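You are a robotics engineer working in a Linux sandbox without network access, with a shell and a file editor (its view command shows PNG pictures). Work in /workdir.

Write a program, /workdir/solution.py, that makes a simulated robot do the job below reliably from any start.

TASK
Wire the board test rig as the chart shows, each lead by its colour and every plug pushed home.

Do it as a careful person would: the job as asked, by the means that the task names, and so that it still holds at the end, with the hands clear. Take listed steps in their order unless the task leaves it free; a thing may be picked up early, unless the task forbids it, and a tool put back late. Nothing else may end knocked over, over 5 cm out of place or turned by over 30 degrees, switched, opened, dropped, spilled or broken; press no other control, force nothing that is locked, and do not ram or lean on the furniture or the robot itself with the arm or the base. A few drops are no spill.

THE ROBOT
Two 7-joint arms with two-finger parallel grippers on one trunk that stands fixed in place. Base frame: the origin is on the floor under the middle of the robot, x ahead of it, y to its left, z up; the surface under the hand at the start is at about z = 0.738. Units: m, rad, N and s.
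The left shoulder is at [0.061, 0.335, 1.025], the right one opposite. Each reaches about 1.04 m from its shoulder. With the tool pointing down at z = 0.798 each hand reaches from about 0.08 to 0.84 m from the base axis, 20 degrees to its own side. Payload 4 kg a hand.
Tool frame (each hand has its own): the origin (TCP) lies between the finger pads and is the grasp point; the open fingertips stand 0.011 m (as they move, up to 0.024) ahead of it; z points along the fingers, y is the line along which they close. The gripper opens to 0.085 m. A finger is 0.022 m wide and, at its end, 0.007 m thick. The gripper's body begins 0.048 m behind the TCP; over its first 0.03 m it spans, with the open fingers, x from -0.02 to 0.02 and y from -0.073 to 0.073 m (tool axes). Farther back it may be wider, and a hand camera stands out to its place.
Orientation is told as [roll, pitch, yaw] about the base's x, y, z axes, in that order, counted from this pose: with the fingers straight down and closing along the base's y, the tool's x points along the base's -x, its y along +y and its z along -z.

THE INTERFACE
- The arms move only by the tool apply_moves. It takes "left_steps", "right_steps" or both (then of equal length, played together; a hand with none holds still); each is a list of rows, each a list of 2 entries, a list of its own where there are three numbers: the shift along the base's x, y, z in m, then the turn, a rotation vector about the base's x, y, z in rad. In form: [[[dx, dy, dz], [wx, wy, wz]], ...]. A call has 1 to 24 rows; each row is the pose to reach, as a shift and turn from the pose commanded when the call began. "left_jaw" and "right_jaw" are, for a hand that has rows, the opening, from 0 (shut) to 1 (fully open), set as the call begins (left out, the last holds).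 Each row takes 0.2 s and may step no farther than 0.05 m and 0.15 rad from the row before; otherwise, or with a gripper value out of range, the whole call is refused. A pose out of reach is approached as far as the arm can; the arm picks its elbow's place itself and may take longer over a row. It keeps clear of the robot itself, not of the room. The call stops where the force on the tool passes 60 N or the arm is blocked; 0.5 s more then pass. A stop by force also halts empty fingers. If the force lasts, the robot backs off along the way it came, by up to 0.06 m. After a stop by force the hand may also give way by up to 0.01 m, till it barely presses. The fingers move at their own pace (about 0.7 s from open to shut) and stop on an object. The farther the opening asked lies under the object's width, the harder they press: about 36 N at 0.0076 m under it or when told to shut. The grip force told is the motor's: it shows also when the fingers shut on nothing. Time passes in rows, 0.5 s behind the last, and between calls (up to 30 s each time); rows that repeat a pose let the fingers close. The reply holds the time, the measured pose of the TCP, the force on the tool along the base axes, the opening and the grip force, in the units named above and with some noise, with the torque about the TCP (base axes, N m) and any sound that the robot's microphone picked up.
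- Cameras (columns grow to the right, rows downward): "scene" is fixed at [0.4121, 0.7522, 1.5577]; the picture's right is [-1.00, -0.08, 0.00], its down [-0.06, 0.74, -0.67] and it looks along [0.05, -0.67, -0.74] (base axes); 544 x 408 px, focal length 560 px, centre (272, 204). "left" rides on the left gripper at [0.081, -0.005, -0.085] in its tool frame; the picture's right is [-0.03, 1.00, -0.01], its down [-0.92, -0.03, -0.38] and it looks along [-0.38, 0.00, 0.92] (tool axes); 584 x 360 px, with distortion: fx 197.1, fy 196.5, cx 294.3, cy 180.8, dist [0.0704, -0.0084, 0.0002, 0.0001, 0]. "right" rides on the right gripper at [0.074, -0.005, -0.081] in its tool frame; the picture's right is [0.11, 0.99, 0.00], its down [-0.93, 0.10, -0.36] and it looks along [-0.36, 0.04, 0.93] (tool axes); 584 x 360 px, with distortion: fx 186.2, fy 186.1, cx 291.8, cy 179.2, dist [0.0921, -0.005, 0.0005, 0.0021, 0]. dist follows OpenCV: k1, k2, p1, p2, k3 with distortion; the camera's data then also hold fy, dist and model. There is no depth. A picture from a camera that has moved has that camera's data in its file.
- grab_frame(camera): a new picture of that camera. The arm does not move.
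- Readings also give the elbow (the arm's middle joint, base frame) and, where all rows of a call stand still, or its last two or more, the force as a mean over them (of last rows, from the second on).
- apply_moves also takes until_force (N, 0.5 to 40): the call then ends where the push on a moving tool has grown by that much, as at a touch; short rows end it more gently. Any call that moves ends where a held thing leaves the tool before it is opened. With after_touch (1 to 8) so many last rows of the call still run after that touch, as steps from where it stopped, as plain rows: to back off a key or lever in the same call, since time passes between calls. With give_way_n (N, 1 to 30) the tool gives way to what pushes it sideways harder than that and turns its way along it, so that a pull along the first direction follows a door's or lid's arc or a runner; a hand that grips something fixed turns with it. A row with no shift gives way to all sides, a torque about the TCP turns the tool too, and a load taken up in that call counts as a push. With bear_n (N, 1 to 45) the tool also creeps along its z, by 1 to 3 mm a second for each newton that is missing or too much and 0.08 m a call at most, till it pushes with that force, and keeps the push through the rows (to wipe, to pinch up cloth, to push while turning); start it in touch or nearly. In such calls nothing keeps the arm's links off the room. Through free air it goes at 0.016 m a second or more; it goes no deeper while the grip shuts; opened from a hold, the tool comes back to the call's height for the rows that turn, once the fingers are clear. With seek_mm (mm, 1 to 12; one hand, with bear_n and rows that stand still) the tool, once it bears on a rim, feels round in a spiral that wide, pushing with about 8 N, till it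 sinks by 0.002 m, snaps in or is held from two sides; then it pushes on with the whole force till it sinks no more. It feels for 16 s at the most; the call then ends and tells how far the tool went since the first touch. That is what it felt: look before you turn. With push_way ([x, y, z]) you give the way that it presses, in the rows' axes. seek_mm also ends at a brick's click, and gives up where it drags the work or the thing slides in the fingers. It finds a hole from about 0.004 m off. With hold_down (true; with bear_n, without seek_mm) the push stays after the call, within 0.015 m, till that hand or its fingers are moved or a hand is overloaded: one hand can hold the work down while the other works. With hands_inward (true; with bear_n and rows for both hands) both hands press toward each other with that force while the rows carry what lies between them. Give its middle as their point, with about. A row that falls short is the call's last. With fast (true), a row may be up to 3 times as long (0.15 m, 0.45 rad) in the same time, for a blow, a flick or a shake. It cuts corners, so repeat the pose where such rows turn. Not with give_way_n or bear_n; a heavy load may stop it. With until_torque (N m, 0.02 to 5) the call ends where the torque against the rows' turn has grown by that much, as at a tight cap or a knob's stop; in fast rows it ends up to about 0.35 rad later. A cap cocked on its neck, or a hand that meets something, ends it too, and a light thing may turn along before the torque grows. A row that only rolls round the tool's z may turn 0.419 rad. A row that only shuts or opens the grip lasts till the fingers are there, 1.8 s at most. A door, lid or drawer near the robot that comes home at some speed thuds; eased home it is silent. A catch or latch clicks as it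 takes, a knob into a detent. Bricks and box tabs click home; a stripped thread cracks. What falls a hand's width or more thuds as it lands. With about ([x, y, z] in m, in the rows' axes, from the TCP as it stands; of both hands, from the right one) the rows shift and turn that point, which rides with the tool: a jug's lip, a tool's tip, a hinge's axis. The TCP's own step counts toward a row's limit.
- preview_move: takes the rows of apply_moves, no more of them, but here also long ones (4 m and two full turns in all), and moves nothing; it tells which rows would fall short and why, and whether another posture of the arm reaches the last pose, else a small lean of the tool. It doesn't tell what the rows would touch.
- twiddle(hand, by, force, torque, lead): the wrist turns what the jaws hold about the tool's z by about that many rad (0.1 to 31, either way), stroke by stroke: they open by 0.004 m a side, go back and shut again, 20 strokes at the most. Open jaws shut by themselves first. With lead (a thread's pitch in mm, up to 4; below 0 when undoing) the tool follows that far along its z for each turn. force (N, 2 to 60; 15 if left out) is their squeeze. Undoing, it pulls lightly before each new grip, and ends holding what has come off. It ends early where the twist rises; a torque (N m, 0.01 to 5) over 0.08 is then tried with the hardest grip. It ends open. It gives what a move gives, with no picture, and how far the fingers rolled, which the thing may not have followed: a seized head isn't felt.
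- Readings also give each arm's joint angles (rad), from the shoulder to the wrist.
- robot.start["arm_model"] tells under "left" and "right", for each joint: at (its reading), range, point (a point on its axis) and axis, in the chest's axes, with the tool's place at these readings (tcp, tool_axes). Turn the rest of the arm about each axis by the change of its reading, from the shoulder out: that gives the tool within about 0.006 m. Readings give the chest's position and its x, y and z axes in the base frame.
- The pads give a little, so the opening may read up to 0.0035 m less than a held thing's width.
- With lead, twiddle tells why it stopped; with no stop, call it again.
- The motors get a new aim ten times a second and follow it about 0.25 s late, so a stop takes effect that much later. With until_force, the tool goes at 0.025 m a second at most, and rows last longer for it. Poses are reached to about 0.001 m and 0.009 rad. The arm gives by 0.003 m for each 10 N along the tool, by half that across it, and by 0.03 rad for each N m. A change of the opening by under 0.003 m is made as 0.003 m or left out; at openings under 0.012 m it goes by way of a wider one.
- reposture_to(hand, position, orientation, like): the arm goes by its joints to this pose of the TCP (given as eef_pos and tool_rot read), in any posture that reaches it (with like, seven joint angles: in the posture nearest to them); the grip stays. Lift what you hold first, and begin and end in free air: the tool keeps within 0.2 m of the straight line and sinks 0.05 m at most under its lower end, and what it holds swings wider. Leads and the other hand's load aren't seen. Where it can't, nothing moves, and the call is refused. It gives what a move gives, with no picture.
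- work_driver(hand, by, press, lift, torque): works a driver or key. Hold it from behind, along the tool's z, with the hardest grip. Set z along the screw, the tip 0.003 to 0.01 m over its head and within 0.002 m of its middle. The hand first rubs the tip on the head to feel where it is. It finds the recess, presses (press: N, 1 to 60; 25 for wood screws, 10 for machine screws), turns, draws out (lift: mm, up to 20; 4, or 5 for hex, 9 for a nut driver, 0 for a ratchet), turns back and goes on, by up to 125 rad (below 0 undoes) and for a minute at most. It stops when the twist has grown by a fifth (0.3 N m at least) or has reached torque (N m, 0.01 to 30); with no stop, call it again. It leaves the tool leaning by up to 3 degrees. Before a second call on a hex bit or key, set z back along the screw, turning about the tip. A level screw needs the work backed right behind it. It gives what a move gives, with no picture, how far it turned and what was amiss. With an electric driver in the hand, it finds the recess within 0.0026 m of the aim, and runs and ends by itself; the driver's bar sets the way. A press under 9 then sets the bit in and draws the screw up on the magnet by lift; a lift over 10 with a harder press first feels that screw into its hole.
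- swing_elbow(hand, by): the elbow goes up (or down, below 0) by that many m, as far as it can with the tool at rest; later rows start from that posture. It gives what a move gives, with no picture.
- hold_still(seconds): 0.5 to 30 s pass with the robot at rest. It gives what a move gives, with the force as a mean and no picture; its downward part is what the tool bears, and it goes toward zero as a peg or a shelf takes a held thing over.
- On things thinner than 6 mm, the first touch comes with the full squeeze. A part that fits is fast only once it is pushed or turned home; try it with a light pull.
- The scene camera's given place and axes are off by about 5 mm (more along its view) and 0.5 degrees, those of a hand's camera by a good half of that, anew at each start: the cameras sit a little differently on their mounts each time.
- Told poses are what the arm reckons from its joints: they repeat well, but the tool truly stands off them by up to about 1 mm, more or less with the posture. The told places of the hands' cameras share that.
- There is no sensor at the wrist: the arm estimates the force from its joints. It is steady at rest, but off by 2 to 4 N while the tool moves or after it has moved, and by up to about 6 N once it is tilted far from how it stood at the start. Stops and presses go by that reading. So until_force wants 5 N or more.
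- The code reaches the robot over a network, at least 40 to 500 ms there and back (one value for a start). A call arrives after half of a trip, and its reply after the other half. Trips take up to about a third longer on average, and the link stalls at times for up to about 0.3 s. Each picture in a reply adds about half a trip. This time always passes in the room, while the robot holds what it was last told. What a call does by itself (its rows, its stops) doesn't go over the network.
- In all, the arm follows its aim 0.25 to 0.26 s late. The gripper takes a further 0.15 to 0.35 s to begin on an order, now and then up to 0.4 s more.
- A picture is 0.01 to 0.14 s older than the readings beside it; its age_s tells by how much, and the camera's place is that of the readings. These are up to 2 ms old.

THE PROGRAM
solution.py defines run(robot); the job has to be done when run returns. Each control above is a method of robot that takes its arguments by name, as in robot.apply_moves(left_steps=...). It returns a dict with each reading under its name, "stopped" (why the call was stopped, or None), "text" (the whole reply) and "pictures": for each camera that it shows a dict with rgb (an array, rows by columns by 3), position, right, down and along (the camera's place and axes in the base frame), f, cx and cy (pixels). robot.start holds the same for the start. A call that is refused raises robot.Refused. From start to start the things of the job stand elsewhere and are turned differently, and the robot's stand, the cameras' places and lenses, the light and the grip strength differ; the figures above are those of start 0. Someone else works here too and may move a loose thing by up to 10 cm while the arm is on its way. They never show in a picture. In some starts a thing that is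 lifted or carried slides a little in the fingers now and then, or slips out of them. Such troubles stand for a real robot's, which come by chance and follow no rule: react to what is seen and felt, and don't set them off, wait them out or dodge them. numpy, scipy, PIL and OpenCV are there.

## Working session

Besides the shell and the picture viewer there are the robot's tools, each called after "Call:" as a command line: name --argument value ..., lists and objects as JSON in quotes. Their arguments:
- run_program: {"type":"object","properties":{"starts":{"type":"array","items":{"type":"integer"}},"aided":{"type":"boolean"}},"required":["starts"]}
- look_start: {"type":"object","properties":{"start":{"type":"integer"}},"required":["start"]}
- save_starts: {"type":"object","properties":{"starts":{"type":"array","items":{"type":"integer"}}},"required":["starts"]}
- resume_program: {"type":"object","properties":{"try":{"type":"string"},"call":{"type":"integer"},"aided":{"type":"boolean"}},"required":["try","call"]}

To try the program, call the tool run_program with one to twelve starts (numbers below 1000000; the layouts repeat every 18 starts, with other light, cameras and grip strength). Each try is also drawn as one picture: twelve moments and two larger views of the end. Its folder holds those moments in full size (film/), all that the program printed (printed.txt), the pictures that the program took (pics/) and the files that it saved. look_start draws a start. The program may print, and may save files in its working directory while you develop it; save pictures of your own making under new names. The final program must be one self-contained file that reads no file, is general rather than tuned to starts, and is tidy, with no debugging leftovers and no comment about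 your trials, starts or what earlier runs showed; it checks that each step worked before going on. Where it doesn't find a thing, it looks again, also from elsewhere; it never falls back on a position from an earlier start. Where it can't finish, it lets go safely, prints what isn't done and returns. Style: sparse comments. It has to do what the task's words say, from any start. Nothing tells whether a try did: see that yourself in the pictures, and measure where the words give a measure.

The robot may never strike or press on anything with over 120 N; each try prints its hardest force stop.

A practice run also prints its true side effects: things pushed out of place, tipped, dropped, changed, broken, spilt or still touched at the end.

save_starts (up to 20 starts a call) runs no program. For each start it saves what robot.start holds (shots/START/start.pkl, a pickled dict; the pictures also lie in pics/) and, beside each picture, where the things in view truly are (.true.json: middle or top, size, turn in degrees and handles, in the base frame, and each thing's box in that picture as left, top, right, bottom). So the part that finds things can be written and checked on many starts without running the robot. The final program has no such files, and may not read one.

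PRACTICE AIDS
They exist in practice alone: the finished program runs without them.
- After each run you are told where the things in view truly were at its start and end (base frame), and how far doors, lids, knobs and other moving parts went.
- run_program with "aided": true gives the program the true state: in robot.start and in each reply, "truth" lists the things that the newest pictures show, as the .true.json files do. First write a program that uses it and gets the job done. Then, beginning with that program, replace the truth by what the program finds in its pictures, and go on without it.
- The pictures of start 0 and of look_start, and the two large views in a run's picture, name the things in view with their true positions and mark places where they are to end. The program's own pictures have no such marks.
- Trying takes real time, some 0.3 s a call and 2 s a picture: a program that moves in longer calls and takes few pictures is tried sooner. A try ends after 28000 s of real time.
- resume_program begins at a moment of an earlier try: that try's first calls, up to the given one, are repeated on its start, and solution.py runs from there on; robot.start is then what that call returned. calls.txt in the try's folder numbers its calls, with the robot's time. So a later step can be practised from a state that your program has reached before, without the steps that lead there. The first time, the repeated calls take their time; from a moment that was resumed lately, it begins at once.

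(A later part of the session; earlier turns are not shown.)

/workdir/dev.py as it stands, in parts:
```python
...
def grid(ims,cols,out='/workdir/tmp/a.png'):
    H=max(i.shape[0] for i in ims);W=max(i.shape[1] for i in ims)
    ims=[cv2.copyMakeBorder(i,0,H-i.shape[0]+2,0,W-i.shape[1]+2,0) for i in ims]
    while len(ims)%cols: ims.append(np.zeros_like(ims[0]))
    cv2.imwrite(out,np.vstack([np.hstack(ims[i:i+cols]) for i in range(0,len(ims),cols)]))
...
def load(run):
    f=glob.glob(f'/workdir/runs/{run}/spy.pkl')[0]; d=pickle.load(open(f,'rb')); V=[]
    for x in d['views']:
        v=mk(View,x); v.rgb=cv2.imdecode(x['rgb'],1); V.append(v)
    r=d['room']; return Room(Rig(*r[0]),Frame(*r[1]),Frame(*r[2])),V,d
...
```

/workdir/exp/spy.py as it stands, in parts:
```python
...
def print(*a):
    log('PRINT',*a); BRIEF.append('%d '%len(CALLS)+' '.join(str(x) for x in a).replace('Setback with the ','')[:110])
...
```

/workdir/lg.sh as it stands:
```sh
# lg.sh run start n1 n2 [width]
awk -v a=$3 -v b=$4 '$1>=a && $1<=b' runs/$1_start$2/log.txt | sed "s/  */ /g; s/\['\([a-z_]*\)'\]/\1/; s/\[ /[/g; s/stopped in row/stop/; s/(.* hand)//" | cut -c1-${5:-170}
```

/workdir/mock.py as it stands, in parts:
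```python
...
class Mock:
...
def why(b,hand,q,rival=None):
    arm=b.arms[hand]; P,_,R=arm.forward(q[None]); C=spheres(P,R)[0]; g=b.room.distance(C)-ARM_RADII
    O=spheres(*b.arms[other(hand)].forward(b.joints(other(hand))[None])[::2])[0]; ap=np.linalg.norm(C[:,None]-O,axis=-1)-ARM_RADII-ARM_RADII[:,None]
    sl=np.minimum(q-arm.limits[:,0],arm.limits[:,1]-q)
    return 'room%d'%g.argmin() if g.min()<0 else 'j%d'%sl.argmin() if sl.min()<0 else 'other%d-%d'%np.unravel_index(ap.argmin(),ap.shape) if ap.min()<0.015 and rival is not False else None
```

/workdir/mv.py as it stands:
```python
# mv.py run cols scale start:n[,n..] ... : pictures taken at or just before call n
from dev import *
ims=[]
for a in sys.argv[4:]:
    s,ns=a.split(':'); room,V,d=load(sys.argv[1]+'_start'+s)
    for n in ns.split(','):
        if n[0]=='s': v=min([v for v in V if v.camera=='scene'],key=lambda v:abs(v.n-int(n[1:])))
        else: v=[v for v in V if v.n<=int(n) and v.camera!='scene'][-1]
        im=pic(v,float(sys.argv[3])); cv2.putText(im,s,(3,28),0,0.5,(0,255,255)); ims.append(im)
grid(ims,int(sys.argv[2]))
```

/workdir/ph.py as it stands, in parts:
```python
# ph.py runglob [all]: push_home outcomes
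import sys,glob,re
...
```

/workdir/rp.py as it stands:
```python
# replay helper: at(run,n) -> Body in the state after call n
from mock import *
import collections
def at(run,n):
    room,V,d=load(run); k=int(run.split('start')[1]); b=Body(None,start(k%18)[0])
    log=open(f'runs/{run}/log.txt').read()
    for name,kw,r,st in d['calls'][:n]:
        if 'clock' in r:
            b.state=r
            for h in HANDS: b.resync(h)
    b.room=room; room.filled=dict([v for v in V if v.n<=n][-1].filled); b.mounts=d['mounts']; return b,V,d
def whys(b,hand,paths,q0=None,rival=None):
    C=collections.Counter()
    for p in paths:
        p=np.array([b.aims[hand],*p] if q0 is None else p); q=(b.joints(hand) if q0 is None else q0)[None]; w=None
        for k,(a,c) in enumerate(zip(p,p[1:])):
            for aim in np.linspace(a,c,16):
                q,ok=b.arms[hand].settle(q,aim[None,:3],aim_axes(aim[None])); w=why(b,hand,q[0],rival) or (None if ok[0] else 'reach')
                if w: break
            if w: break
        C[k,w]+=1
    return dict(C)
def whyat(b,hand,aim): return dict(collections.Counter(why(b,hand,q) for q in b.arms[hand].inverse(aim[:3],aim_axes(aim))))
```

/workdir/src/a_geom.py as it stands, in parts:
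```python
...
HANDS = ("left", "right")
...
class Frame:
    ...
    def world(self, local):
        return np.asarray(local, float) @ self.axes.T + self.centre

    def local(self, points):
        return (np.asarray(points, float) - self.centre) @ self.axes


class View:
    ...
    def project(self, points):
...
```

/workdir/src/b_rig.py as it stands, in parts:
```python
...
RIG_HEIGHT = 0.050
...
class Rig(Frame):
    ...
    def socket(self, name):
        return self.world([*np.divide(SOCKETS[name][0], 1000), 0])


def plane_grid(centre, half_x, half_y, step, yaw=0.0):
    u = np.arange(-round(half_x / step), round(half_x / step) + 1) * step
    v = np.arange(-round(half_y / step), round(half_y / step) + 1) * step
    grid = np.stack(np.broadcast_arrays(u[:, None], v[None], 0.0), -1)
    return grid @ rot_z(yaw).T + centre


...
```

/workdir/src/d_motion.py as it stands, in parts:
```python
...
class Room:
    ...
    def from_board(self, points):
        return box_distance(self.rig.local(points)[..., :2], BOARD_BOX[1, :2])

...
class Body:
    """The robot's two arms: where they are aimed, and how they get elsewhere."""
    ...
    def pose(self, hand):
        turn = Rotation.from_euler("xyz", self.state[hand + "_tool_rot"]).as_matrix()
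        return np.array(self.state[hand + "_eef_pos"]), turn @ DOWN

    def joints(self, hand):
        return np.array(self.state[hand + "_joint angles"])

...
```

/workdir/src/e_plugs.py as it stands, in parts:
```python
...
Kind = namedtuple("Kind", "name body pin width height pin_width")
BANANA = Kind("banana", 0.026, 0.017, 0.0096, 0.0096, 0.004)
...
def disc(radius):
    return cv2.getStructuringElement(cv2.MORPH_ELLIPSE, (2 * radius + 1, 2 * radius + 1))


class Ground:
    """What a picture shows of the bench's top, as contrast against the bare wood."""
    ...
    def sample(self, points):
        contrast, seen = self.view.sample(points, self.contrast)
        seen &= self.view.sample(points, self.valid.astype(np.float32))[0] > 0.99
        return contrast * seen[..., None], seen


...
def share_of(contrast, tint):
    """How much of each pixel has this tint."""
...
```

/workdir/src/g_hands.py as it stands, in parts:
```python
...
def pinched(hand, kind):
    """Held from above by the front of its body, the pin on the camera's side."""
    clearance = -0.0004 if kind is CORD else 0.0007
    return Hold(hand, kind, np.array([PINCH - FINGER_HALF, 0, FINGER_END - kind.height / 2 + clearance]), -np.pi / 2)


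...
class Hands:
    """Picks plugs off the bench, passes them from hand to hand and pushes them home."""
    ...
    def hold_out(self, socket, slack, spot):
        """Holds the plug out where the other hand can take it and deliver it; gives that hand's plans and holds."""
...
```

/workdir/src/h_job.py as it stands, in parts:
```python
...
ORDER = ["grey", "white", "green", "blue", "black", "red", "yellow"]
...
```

```bash
cd /workdir && cat ph.py | head -30; python3 ph.py '026*' all | tr ';' '\n' | grep -a USB | cut -c1-110; for a in "0 188 191" "3 111 114" "2 333 335" "9 302 306" "9 605 609" "0 378 382"; do bash lg.sh 026 $a 330 | grep bear_n | sed 's/push_home//; s/the [a-z]* tool went since the first touch//; s/; the commanded.*//'; done; cat inhand.py
```

```text
# ph.py runglob [all]: push_home outcomes
import sys,glob,re
import numpy as np
for r in sorted(glob.glob('runs/'+sys.argv[1]+'/log.txt')):
    cur=None; out=[]
    for l in open(r):
        m=re.match(r'(\d+) \d+s +(\S+)(.*)',l)
        if not m: continue
        n,w,rest=m.groups()
        if w=='insert': sock=rest.split('[')[0].strip()
        if w=='push_home': home=np.array(rest.strip(' []').split(']')[0].split(),float); out.append('%s:%s %s l%.1f'%(r[14:-8],n,sock,home[4]))
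        if w=="['push_home']" and 'bear_n' in rest:
            p=np.array(rest.split('[')[1].split(']')[0].split(),float); d=(p-home[:3])*1000; c,s=np.cos(home[3]),np.sin(home[3])
            out[-1]+=' (%.1f %.1f %.1f)%s%s'%(-c*d[0]-s*d[1],-s*d[0]+c*d[1],d[2],'S' if 'snap' in rest else '','' if 'stopped' in rest else '~')
    print('; '.join(o for o in out if len(sys.argv)>2 or not re.search(r'l\d.\d \([^)]*\)S',o)))
 0:188 JIG USB l0.0 (-3.7 -0.0 4.1)~ (-6.3 -0.2 0.5)~ (-7.8 0.9 1.1)~
 11:492 JIG USB l0.0 (0.0 0.1 -0.9)S
 11:517 FLASHER USB l0.0 (0.4 -0.6 0.9)S
2:56 FLASHER USB l0.0 (0.1 0.1 3.5)~ (0.9 0.2 -3.0)S~
 2:113 JIG USB l0.0 (-1.9 -1.0 3.1)~ (-0.3 -0.6 -3.0)S~
 3:111 JIG USB l0.0 (4.5 0.7 4.8)~ (7.6 0.3 1.9)~ (10.8 0.2 1.5)~
 3:507 JIG USB l0.0 (2.7 -0.1 2.2)~ (2.6 0.3 -2.1)S~
 3:532 JIG USB l0.0 (1.1 -0.6 3.3)~ (1.4 -0.1 -1.0)S~
 3:570 FLASHER USB l0.0 (0.6 -1.2 5.0)~ (0.8 -0.7 -0.7)S~
9:94 JIG USB l0.0 (0.4 0.0 -0.6)S
 9:118 FLASHER USB l0.0 (4.2 -1.2 1.1)S
189 538s  left [0.4681 0.0774 0.8266] F [-3.5 4.9 6.8] w 0.0121 {'bear_n': 28, 'seek_mm': 4} : [0.0033, -0.0001, -0.0022]
191 541s  left [0.4706 0.0769 0.823 ] F [-1.8 4.7 34.4] w 0.0121 {'bear_n': 45}
112 278s  left [0.5625 0.0977 0.8341] F [-6.5 6. 10.7] w 0.0119 {'bear_n': 28, 'seek_mm': 4} : [0.004, 0.0002, -0.0026]
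114 280s  left [0.5656 0.0977 0.8312] F [-1.5 3.4 33.6] w 0.0119 {'bear_n': 45}
334 865s  left [0.6341 0.0375 0.818 ] F [-0.3 0.5 -0.1] w 0.0096 {'bear_n': 28, 'seek_mm': 4} : [0.0012, -0.007, -0.0248] stop 4 : it sank and bears again, or is held from two sides
303 735s  right [0.4884 -0.1454 0.8238] F [1.1 -0.3 1.6] w 0.0101 {'bear_n': 28, 'seek_mm': 4} : [0.0001, -0.0003, -0.0088] stop 4 : it sank and bears again, or is held from two sides
304 737s  right [0.4889 -0.1444 0.817 ] F [-4.6 0.1 29.9] w 0.0101 {'bear_n': 45}
306 755s  right [0.4888 -0.1452 0.8168] F [-1.3 8.8 6.7] w 0.0095 {'bear_n': 45, 'seek_mm': 7} : [0.0001, -0.0006, -0.0001]
606 1497s  left [0.4455 -0.0141 0.8398] F [-0.6 4.4 7.7] w 0.0101 {'bear_n': 28, 'seek_mm': 4} : [0.0005, 0.0008, -0.0015]
608 1500s  left [0.45 -0.0121 0.8329] F [1.7 8.7 33.3] w 0.0095 {'bear_n': 45}
379 1057s  right [0.5613 -0.1465 0.8326] F [1. 1.7 0.1] w 0.0095 {'bear_n': 28, 'seek_mm': 4} : [0.0014, 0.005, -0.0062] stop 4 : it sank and bears again, or is held from two sides
380 1058s  right [0.5613 -0.1457 0.8269] F [-7.4 -1.2 31.2] w 0.0095 {'bear_n': 45}
382 1071s  right [0.561 -0.1486 0.8122] F [-3. 0.4 1.6] w 0.0095 {'bear_n': 45, 'seek_mm': 7} : [-0.0001, -0.0026, -0.0145] heard: snap stop 4 : it sank and bears again, or is held from two sides
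# inhand.py runglob : zoom on held plug in 'insert' pictures
from dev import *
ims=[]
for r in sorted(glob.glob('runs/'+sys.argv[1])):
    try: room,V,d=load(r[5:])
    except: continue
    for v in V:
        if v.tag==(sys.argv[2] if len(sys.argv)>2 else 'insert') and v.hold and v.camera!='scene':
            h,k,nose,lean=v.hold[:4]; k=Kind(*k); p,R=v.poses[h]; ax=np.array([-np.sin(lean),0,np.cos(lean)])
            pts=v.project(np.array([p+R@(nose+t*ax) for t in (-k.body,0,k.pin)])); c=pts[1].round().astype(int); s=4; n=28
            im=cv2.resize(cv2.getRectSubPix(v.rgb,(2*n+1,2*n+1),(float(c[0]),float(c[1])))[...,::-1],None,fx=s,fy=s,interpolation=cv2.INTER_CUBIC)
            im=(255*(im/255.)**0.7).astype(np.uint8)
            for q in pts: cv2.circle(im,tuple(((q-c+n+.5)*s).astype(int)),2,(255,0,255),-1)
            im=im[::-1,::-1].copy(); cv2.putText(im,'%s %d %s'%(r[14:],v.n,v.colour),(2,10),0,0.4,(0,255,255)); ims.append(im)
grid(ims[:42],min(7,len(ims)))
```

```bash
cd /workdir && cat > ih.py <<'E'
# ih.py run cols half scale start:n,n.. : zoom on the held plug in own camera's pictures at or before call n
from dev import *
ims=[]; n,s=int(sys.argv[3]),int(sys.argv[4])
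for a in sys.argv[5:]:
    st,ns=a.split(':'); room,V,d=load(sys.argv[1]+'_start'+st)
    for m in ns.split(','):
        tag='hov_at' if m[0]=='h' else 'insert'
        v=[v for v in V if v.n<=int(m.lstrip('h')) and v.tag==tag][-1]
        h,k,nose,lean=v.hold[:4]; k=Kind(*k); p,R=v.poses[h]; ax=np.array([-np.sin(lean),0,np.cos(lean)])
        pts=v.project(np.array([p+R@(nose+t*ax) for t in (-k.body,0,k.pin)])); c=pts[1].round().astype(int)
        im=cv2.resize(cv2.getRectSubPix(v.rgb,(2*n+1,2*n+1),(float(c[0]),float(c[1])))[...,::-1],None,fx=s,fy=s,interpolation=cv2.INTER_CUBIC)
        im=(255*(im/255.)**0.7).astype(np.uint8)
        for q in pts: cv2.circle(im,tuple(((q-c+n+.5)*s).astype(int)),2,(255,0,255),-1)
        im=im[::-1,::-1].copy(); cv2.putText(im,'%s %d %s'%(st,v.n,v.colour),(2,10),0,0.4,(0,255,255)); ims.append(im)
grid(ims,int(sys.argv[2]))
E
python3 ih.py 026 6 28 4 0:h188,188,h378,378 3:h111,111 2:h333,333,h81 9:h302,302,h605,605 11:h492,492 9:h118,118
```

```text
(no output)
```

View /workdir/tmp/a.png

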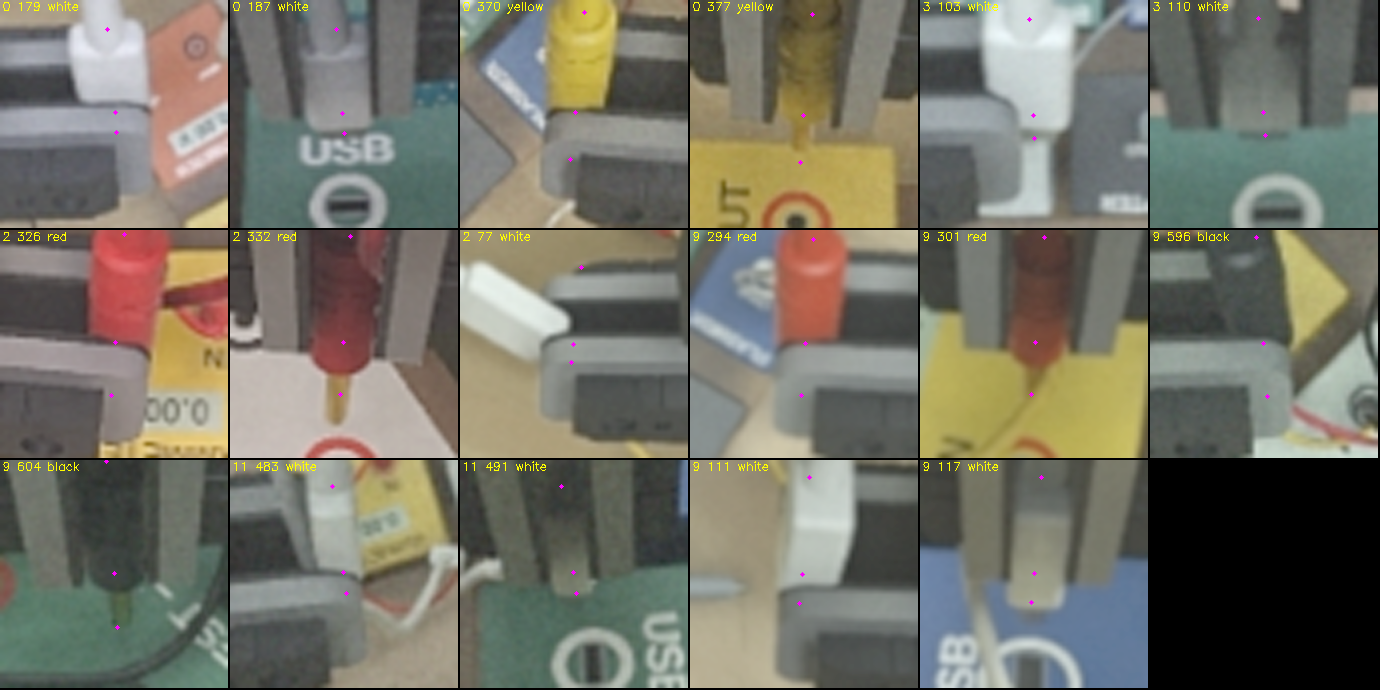

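```bash
cd /workdir
for a in "0 413 420" "0 465 472" "11 350 372" "11 226 232" "16 478 484"; do bash lg.sh 026 $a 140 | grep -av "take $\|look_around\|rig \[\|check_rig\|clear_h\|begin_lead"; done; python3 mv.py 026 3 0.75 0:417,469 11:354,369 16:483 3:277
```

```text
416 1145s pick left white/wide16 [0.5459 0.3513 0.7426] hd-2 s0.91 0.03 
419 1152s pick left [0.5604 0.3504 0.7625] F [-0.4 2.3 1. ] w 0.0176 
420 1152s PRINT Setback with the white lead: the left hand doesn't hold it as it should.
468 1265s pick left white/slim12 [0.6544 0.305 0.7416] hd173 s0.93 0.026 
471 1271s pick left [0.641 0.3065 0.7628] F [1.3 2.1 1.3] w 0.0137 
472 1271s PRINT Setback with the white lead: the left hand doesn't hold it as it should.
353 796s pick left grey/barrel10 [0.5422 0.3672 0.7376] hd82 s0.79 0.024 
356 806s pick left [0.5443 0.3826 0.7564] F [-0.5 -0.9 -0.8] w 0.0161 
357 806s PRINT Setback with the grey lead: the left hand doesn't hold it as it should.
371 839s pick right white/wide16 [0.4929 -0.1738 0.7369] hd142 s0.80 0.03 
372 839s PRINT Setback with the white lead: the right arm finds no clear way on.
226 513s pick right blue/banana10 [0.5242 -0.2648 0.7374] hd-30 s0.93 0.0236 [0.3275 -0.0616 0.7826]
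229 518s pick right [0.5375 -0.2726 0.7577] F [0.7 0.4 -1.5] w 0.0099 
231 523s hand_over TEST + [-0.0748 0.0283 0.11 ]
232 523s PRINT Setback with the blue lead: the right arm finds no clear way on.
232 523s lay_aside
232 523s put_down 0.17
483 1135s pick left yellow/banana10 [0.3903 0.2467 0.752 ] hd124 s0.93 0.0236 
484 1135s PRINT Setback with the yellow lead: the left arm finds no clear way on.
```

View /workdir/tmp/a.png

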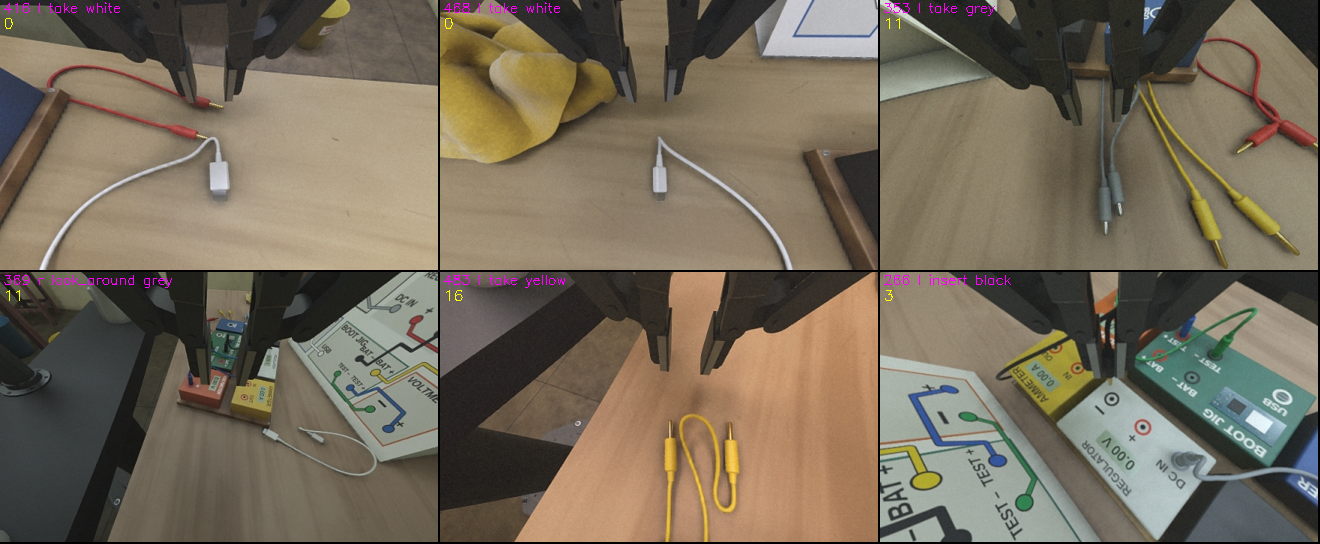

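```bash
cd /workdir && cat > t.py <<'E'
from rp import *
b,V,d=at('026_start11',232); print(b.joints('right'),why(b,'right',b.joints('right')))
def rim(rig,out):
    g=plane_grid(rig.world([0,0,0.002-RIG_HEIGHT]),0.14,0.21,0.001,rig.yaw); return g
for r in sorted(glob.glob('runs/02[356]*')):
    room,V,d=load(r[5:]); vs=[v for v in V if v.tag=='look_around'][:2]
    if not vs: continue
    g=rim(room.rig,0); fb=room.from_board(g); out=[]
    for v in vs:
        G=Ground(v,room); c,seen=G.sample(g); side='L' if room.rig.local(v.pos)[1]>0 else 'R'
        for col in ORDER:
            s=share_of(c,G.tints[col]); s=s-cv2.morphologyEx(s,cv2.MORPH_OPEN,disc(5)); a=((s>0.35)&(fb>0.003)&(fb<0.016)).sum()
            if a: out.append('%s:%s %d'%(side,col,a))
    print(r[5:],*out,'minfb %.3f'%fb[seen].min())
E
python3 t.py; grep -n "def load" -A14 dev.py
```

```text
[-2.674 -0.785 -1.92   1.899 -1.19   1.827 -0.431] None
55:def load(run):
56-    f=glob.glob(f'/workdir/runs/{run}/spy.pkl')[0]; d=pickle.load(open(f,'rb')); V=[]
57-    for x in d['views']:
58-        v=mk(View,x); v.rgb=cv2.imdecode(x['rgb'],1); V.append(v)
59-    r=d['room']; return Room(Rig(*r[0]),Frame(*r[1]),Frame(*r[2])),V,d
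60-def pic(v,sc=1,plugs=()):
61-    im=draw(v,plugs,sc) if v.camera!='scene' else cv2.resize(v.rgb[...,::-1],None,fx=sc*.88,fy=sc*.88,interpolation=cv2.INTER_AREA if sc<1 else cv2.INTER_CUBIC)
62-    cv2.putText(im,'%d %s %s %s'%(v.n,v.camera[0],v.tag,v.colour),(3,12),0,0.45,(255,0,255)); return im
63-def body_at(run,n):
64-    room,V,d=load(run); st=start(int(run.split('start')[1])%18)[0]; b=Body(None,st); b.room=room; b.mounts=d['mounts']
65-    b.state=[c[2] for c in d['calls'][:n] if 'clock' in c[2]][-1]
66-    for h in HANDS:
67-        b.aims[h][3]=2.6; b.resync(h); v=[v for v in V if v.camera==h][-1]; b.eyes[h]=(v.pos-v.tool[0])@v.tool[1]
68-    room.filled=[v for v in V if v.n<=n][-1].filled; room.pale=pale_tint([v for v in V if v.tag=='survey' and v.camera!='scene'],room.rig)
69-    return b,V,dTraceback (most recent call last):
  File "/workdir/t.py", line 10, in <module>
    G=Ground(v,room); c,seen=G.sample(g); side='L' if room.rig.local(v.pos)[1]>0 else 'R'
  File "/workdir/src/e_plugs.py", line 42, in __init__
    tints = {**TINTS, **{colour: room.pale + tint for colour, tint in PALE_TINTS.items()}}
                                 ~~~~~~~~~~^~~~~~
TypeError: unsupported operand type(s) for +: 'NoneType' and 'tuple'
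```

```bash
cd /workdir && sed -i 's/    room,V,d=load(r\[5:\]); vs=/    b,V,d=body_at(r[5:],30); room=b.room; vs=/; s/^for r in sorted(glob.glob(.*/for r in sorted(glob.glob("runs\/02[56]*")):/' t.py && python3 t.py 2>&1 | tail -14; cat > t.py <<'E'
from rp import *
b,V,d=at('026_start11',231); H=Hands(b); H.hold=pinched('right',BANANA); m=Mock(11); m.q={h:b.joints(h) for h in HANDS}; m.told=dict(b.told); b.robot=m
print(np.round(list(b.aims.values()),2),b.joints('right'))
_p=Body.plan
def pl(s,h,paths,costs,rival=None):
    r=_p(s,h,paths,costs,rival); print('plan',len(r),[round(p.cost,1) for p in r[:3]],whyat(s,h,paths[0][0]),s.aims['right'].round(2)); return r
Body.plan=pl
_c=Body.choose
def ch(s,h,paths,costs,rival=None):
    print(whys(s,h,paths)); return _c(s,h,paths,costs,rival)
Body.choose=ch
try: H.hold_out('TEST +',np.array([-0.0748,0.0283,0.11]),None)
except Trouble as e: print(e)
E
python3 t.py
```

```text
[-2.674 -0.785 -1.92   1.899 -1.19   1.827 -0.431] None
025_start0 R:black 4 L:red 4 minfb 0.005
025_start11 L:grey 28 L:black 21 L:red 111 L:yellow 91 minfb 0.004
025_start16 R:grey 4 R:white 4 R:black 10 L:black 30 L:yellow 62 minfb 0.004
025_start2 R:black 3 L:grey 9 L:white 1 L:blue 1 L:black 18 minfb 0.005
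025_start3 R:black 3 minfb 0.005
025_start9 R:yellow 52 L:grey 54 L:white 11 L:black 14 L:red 45 L:yellow 80 minfb 0.005
026_start0 R:black 2 L:red 33 minfb 0.004
026_start11 L:grey 36 L:black 27 L:red 133 L:yellow 95 minfb 0.005
026_start16 R:black 18 L:grey 34 L:white 1 L:black 54 L:yellow 57 minfb 0.005
026_start2 L:grey 1 L:black 9 minfb 0.004
026_start3 R:black 3 minfb 0.005
026_start9 R:yellow 233 L:grey 101 L:black 82 L:red 55 L:yellow 75 minfb 0.006
[[ 0.5   0.24  1.    0.63  0.    0.  ]
 [ 0.45 -0.2   0.96 -4.71 -0.8  -0.  ]] [-2.674 -0.785 -1.92   1.899 -1.19   1.827 -0.431]
{(0, 'j5'): 14, (0, 'j3'): 13, (0, 'j0'): 1, (1, 'j5'): 8}
the right arm finds no clear way on
```

```bash
cd /workdir && cat > t.py <<'E'
from rp import *
for r in sorted(glob.glob('runs/026*')):
    room,V,d=load(r[5:]); o=[]
    for v in V:
        if v.tag=='hov_at':
            a=[n for n,c in v.filled.items() if c==v.colour]
            if a:
                p,R=v.poses[v.hold[0]]; e=(p+R@v.hold[2]-room.rig.socket(a[0]))*100; o.append('%d %s%s(%.0f,%.0f)'%(v.n,v.colour[:2],v.hold[0][0].upper(),*e[:2]))
    print(r[14:],*o)
E
python3 t.py; bash lg.sh 026 2 66 81 150;  python3 mv.py 026 3 0.75 2:71,77,326
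```

```text
0 114 grL(7,2) 253 grR(4,0) 284 grR(9,10) 339 blR(1,10) 399 yeR(-7,11) 525 blR(-7,5)
11 182 grR(11,19) 278 blR(13,20) 336 blR(-2,16) 423 reR(-0,-1) 510 whL(1,15)
16 159 grR(-4,9) 213 blR(-4,9) 343 reR(-12,-1) 404 reR(-0,-10) 464 reR(-2,2) 565 blR(8,-15)
2 77 whL(-7,12) 106 whL(-6,11) 163 grL(-8,9) 219 blR(0,10) 273 grR(2,-0) 326 reR(1,-1) 362 reR(-8,10) 415 yeR(-8,10) 470 blR(-4,-5)
3 75 grL(-11,8) 179 blR(1,10) 232 grR(2,20) 471 reR(3,20) 563 whR(-8,-4) 618 yeR(1,11)
9 111 whL(17,10) 233 yeR(-2,11) 433 blR(7,0) 488 grR(4,-2) 542 reR(5,9) 596 blR(-2,-2)
67 174s pick left white/slim6 [0.4092 0.4186 0.7488] hd109 s0.88 0.0205 [0.5315 0.1898 0.7928]
70 180s pick left [0.4046 0.4316 0.7669] F [-0.9 -0.2 3.5] w 0.0072 
72 183s hand_over JIG USB [-0.0774 0.0204 0.11 ]
76 196s hand_over right [0.4566 0.2869 1.013 ] F [5.4 -4.2 3. ] w 0.0444 
78 198s hand_over right [0.4627 0.2823 1.0129] F [10. -8.9 3.1] w 0.0 
81 202s PRINT Setback with the white lead: the right hand doesn't hold it as it should.
81 202s lay_aside
```

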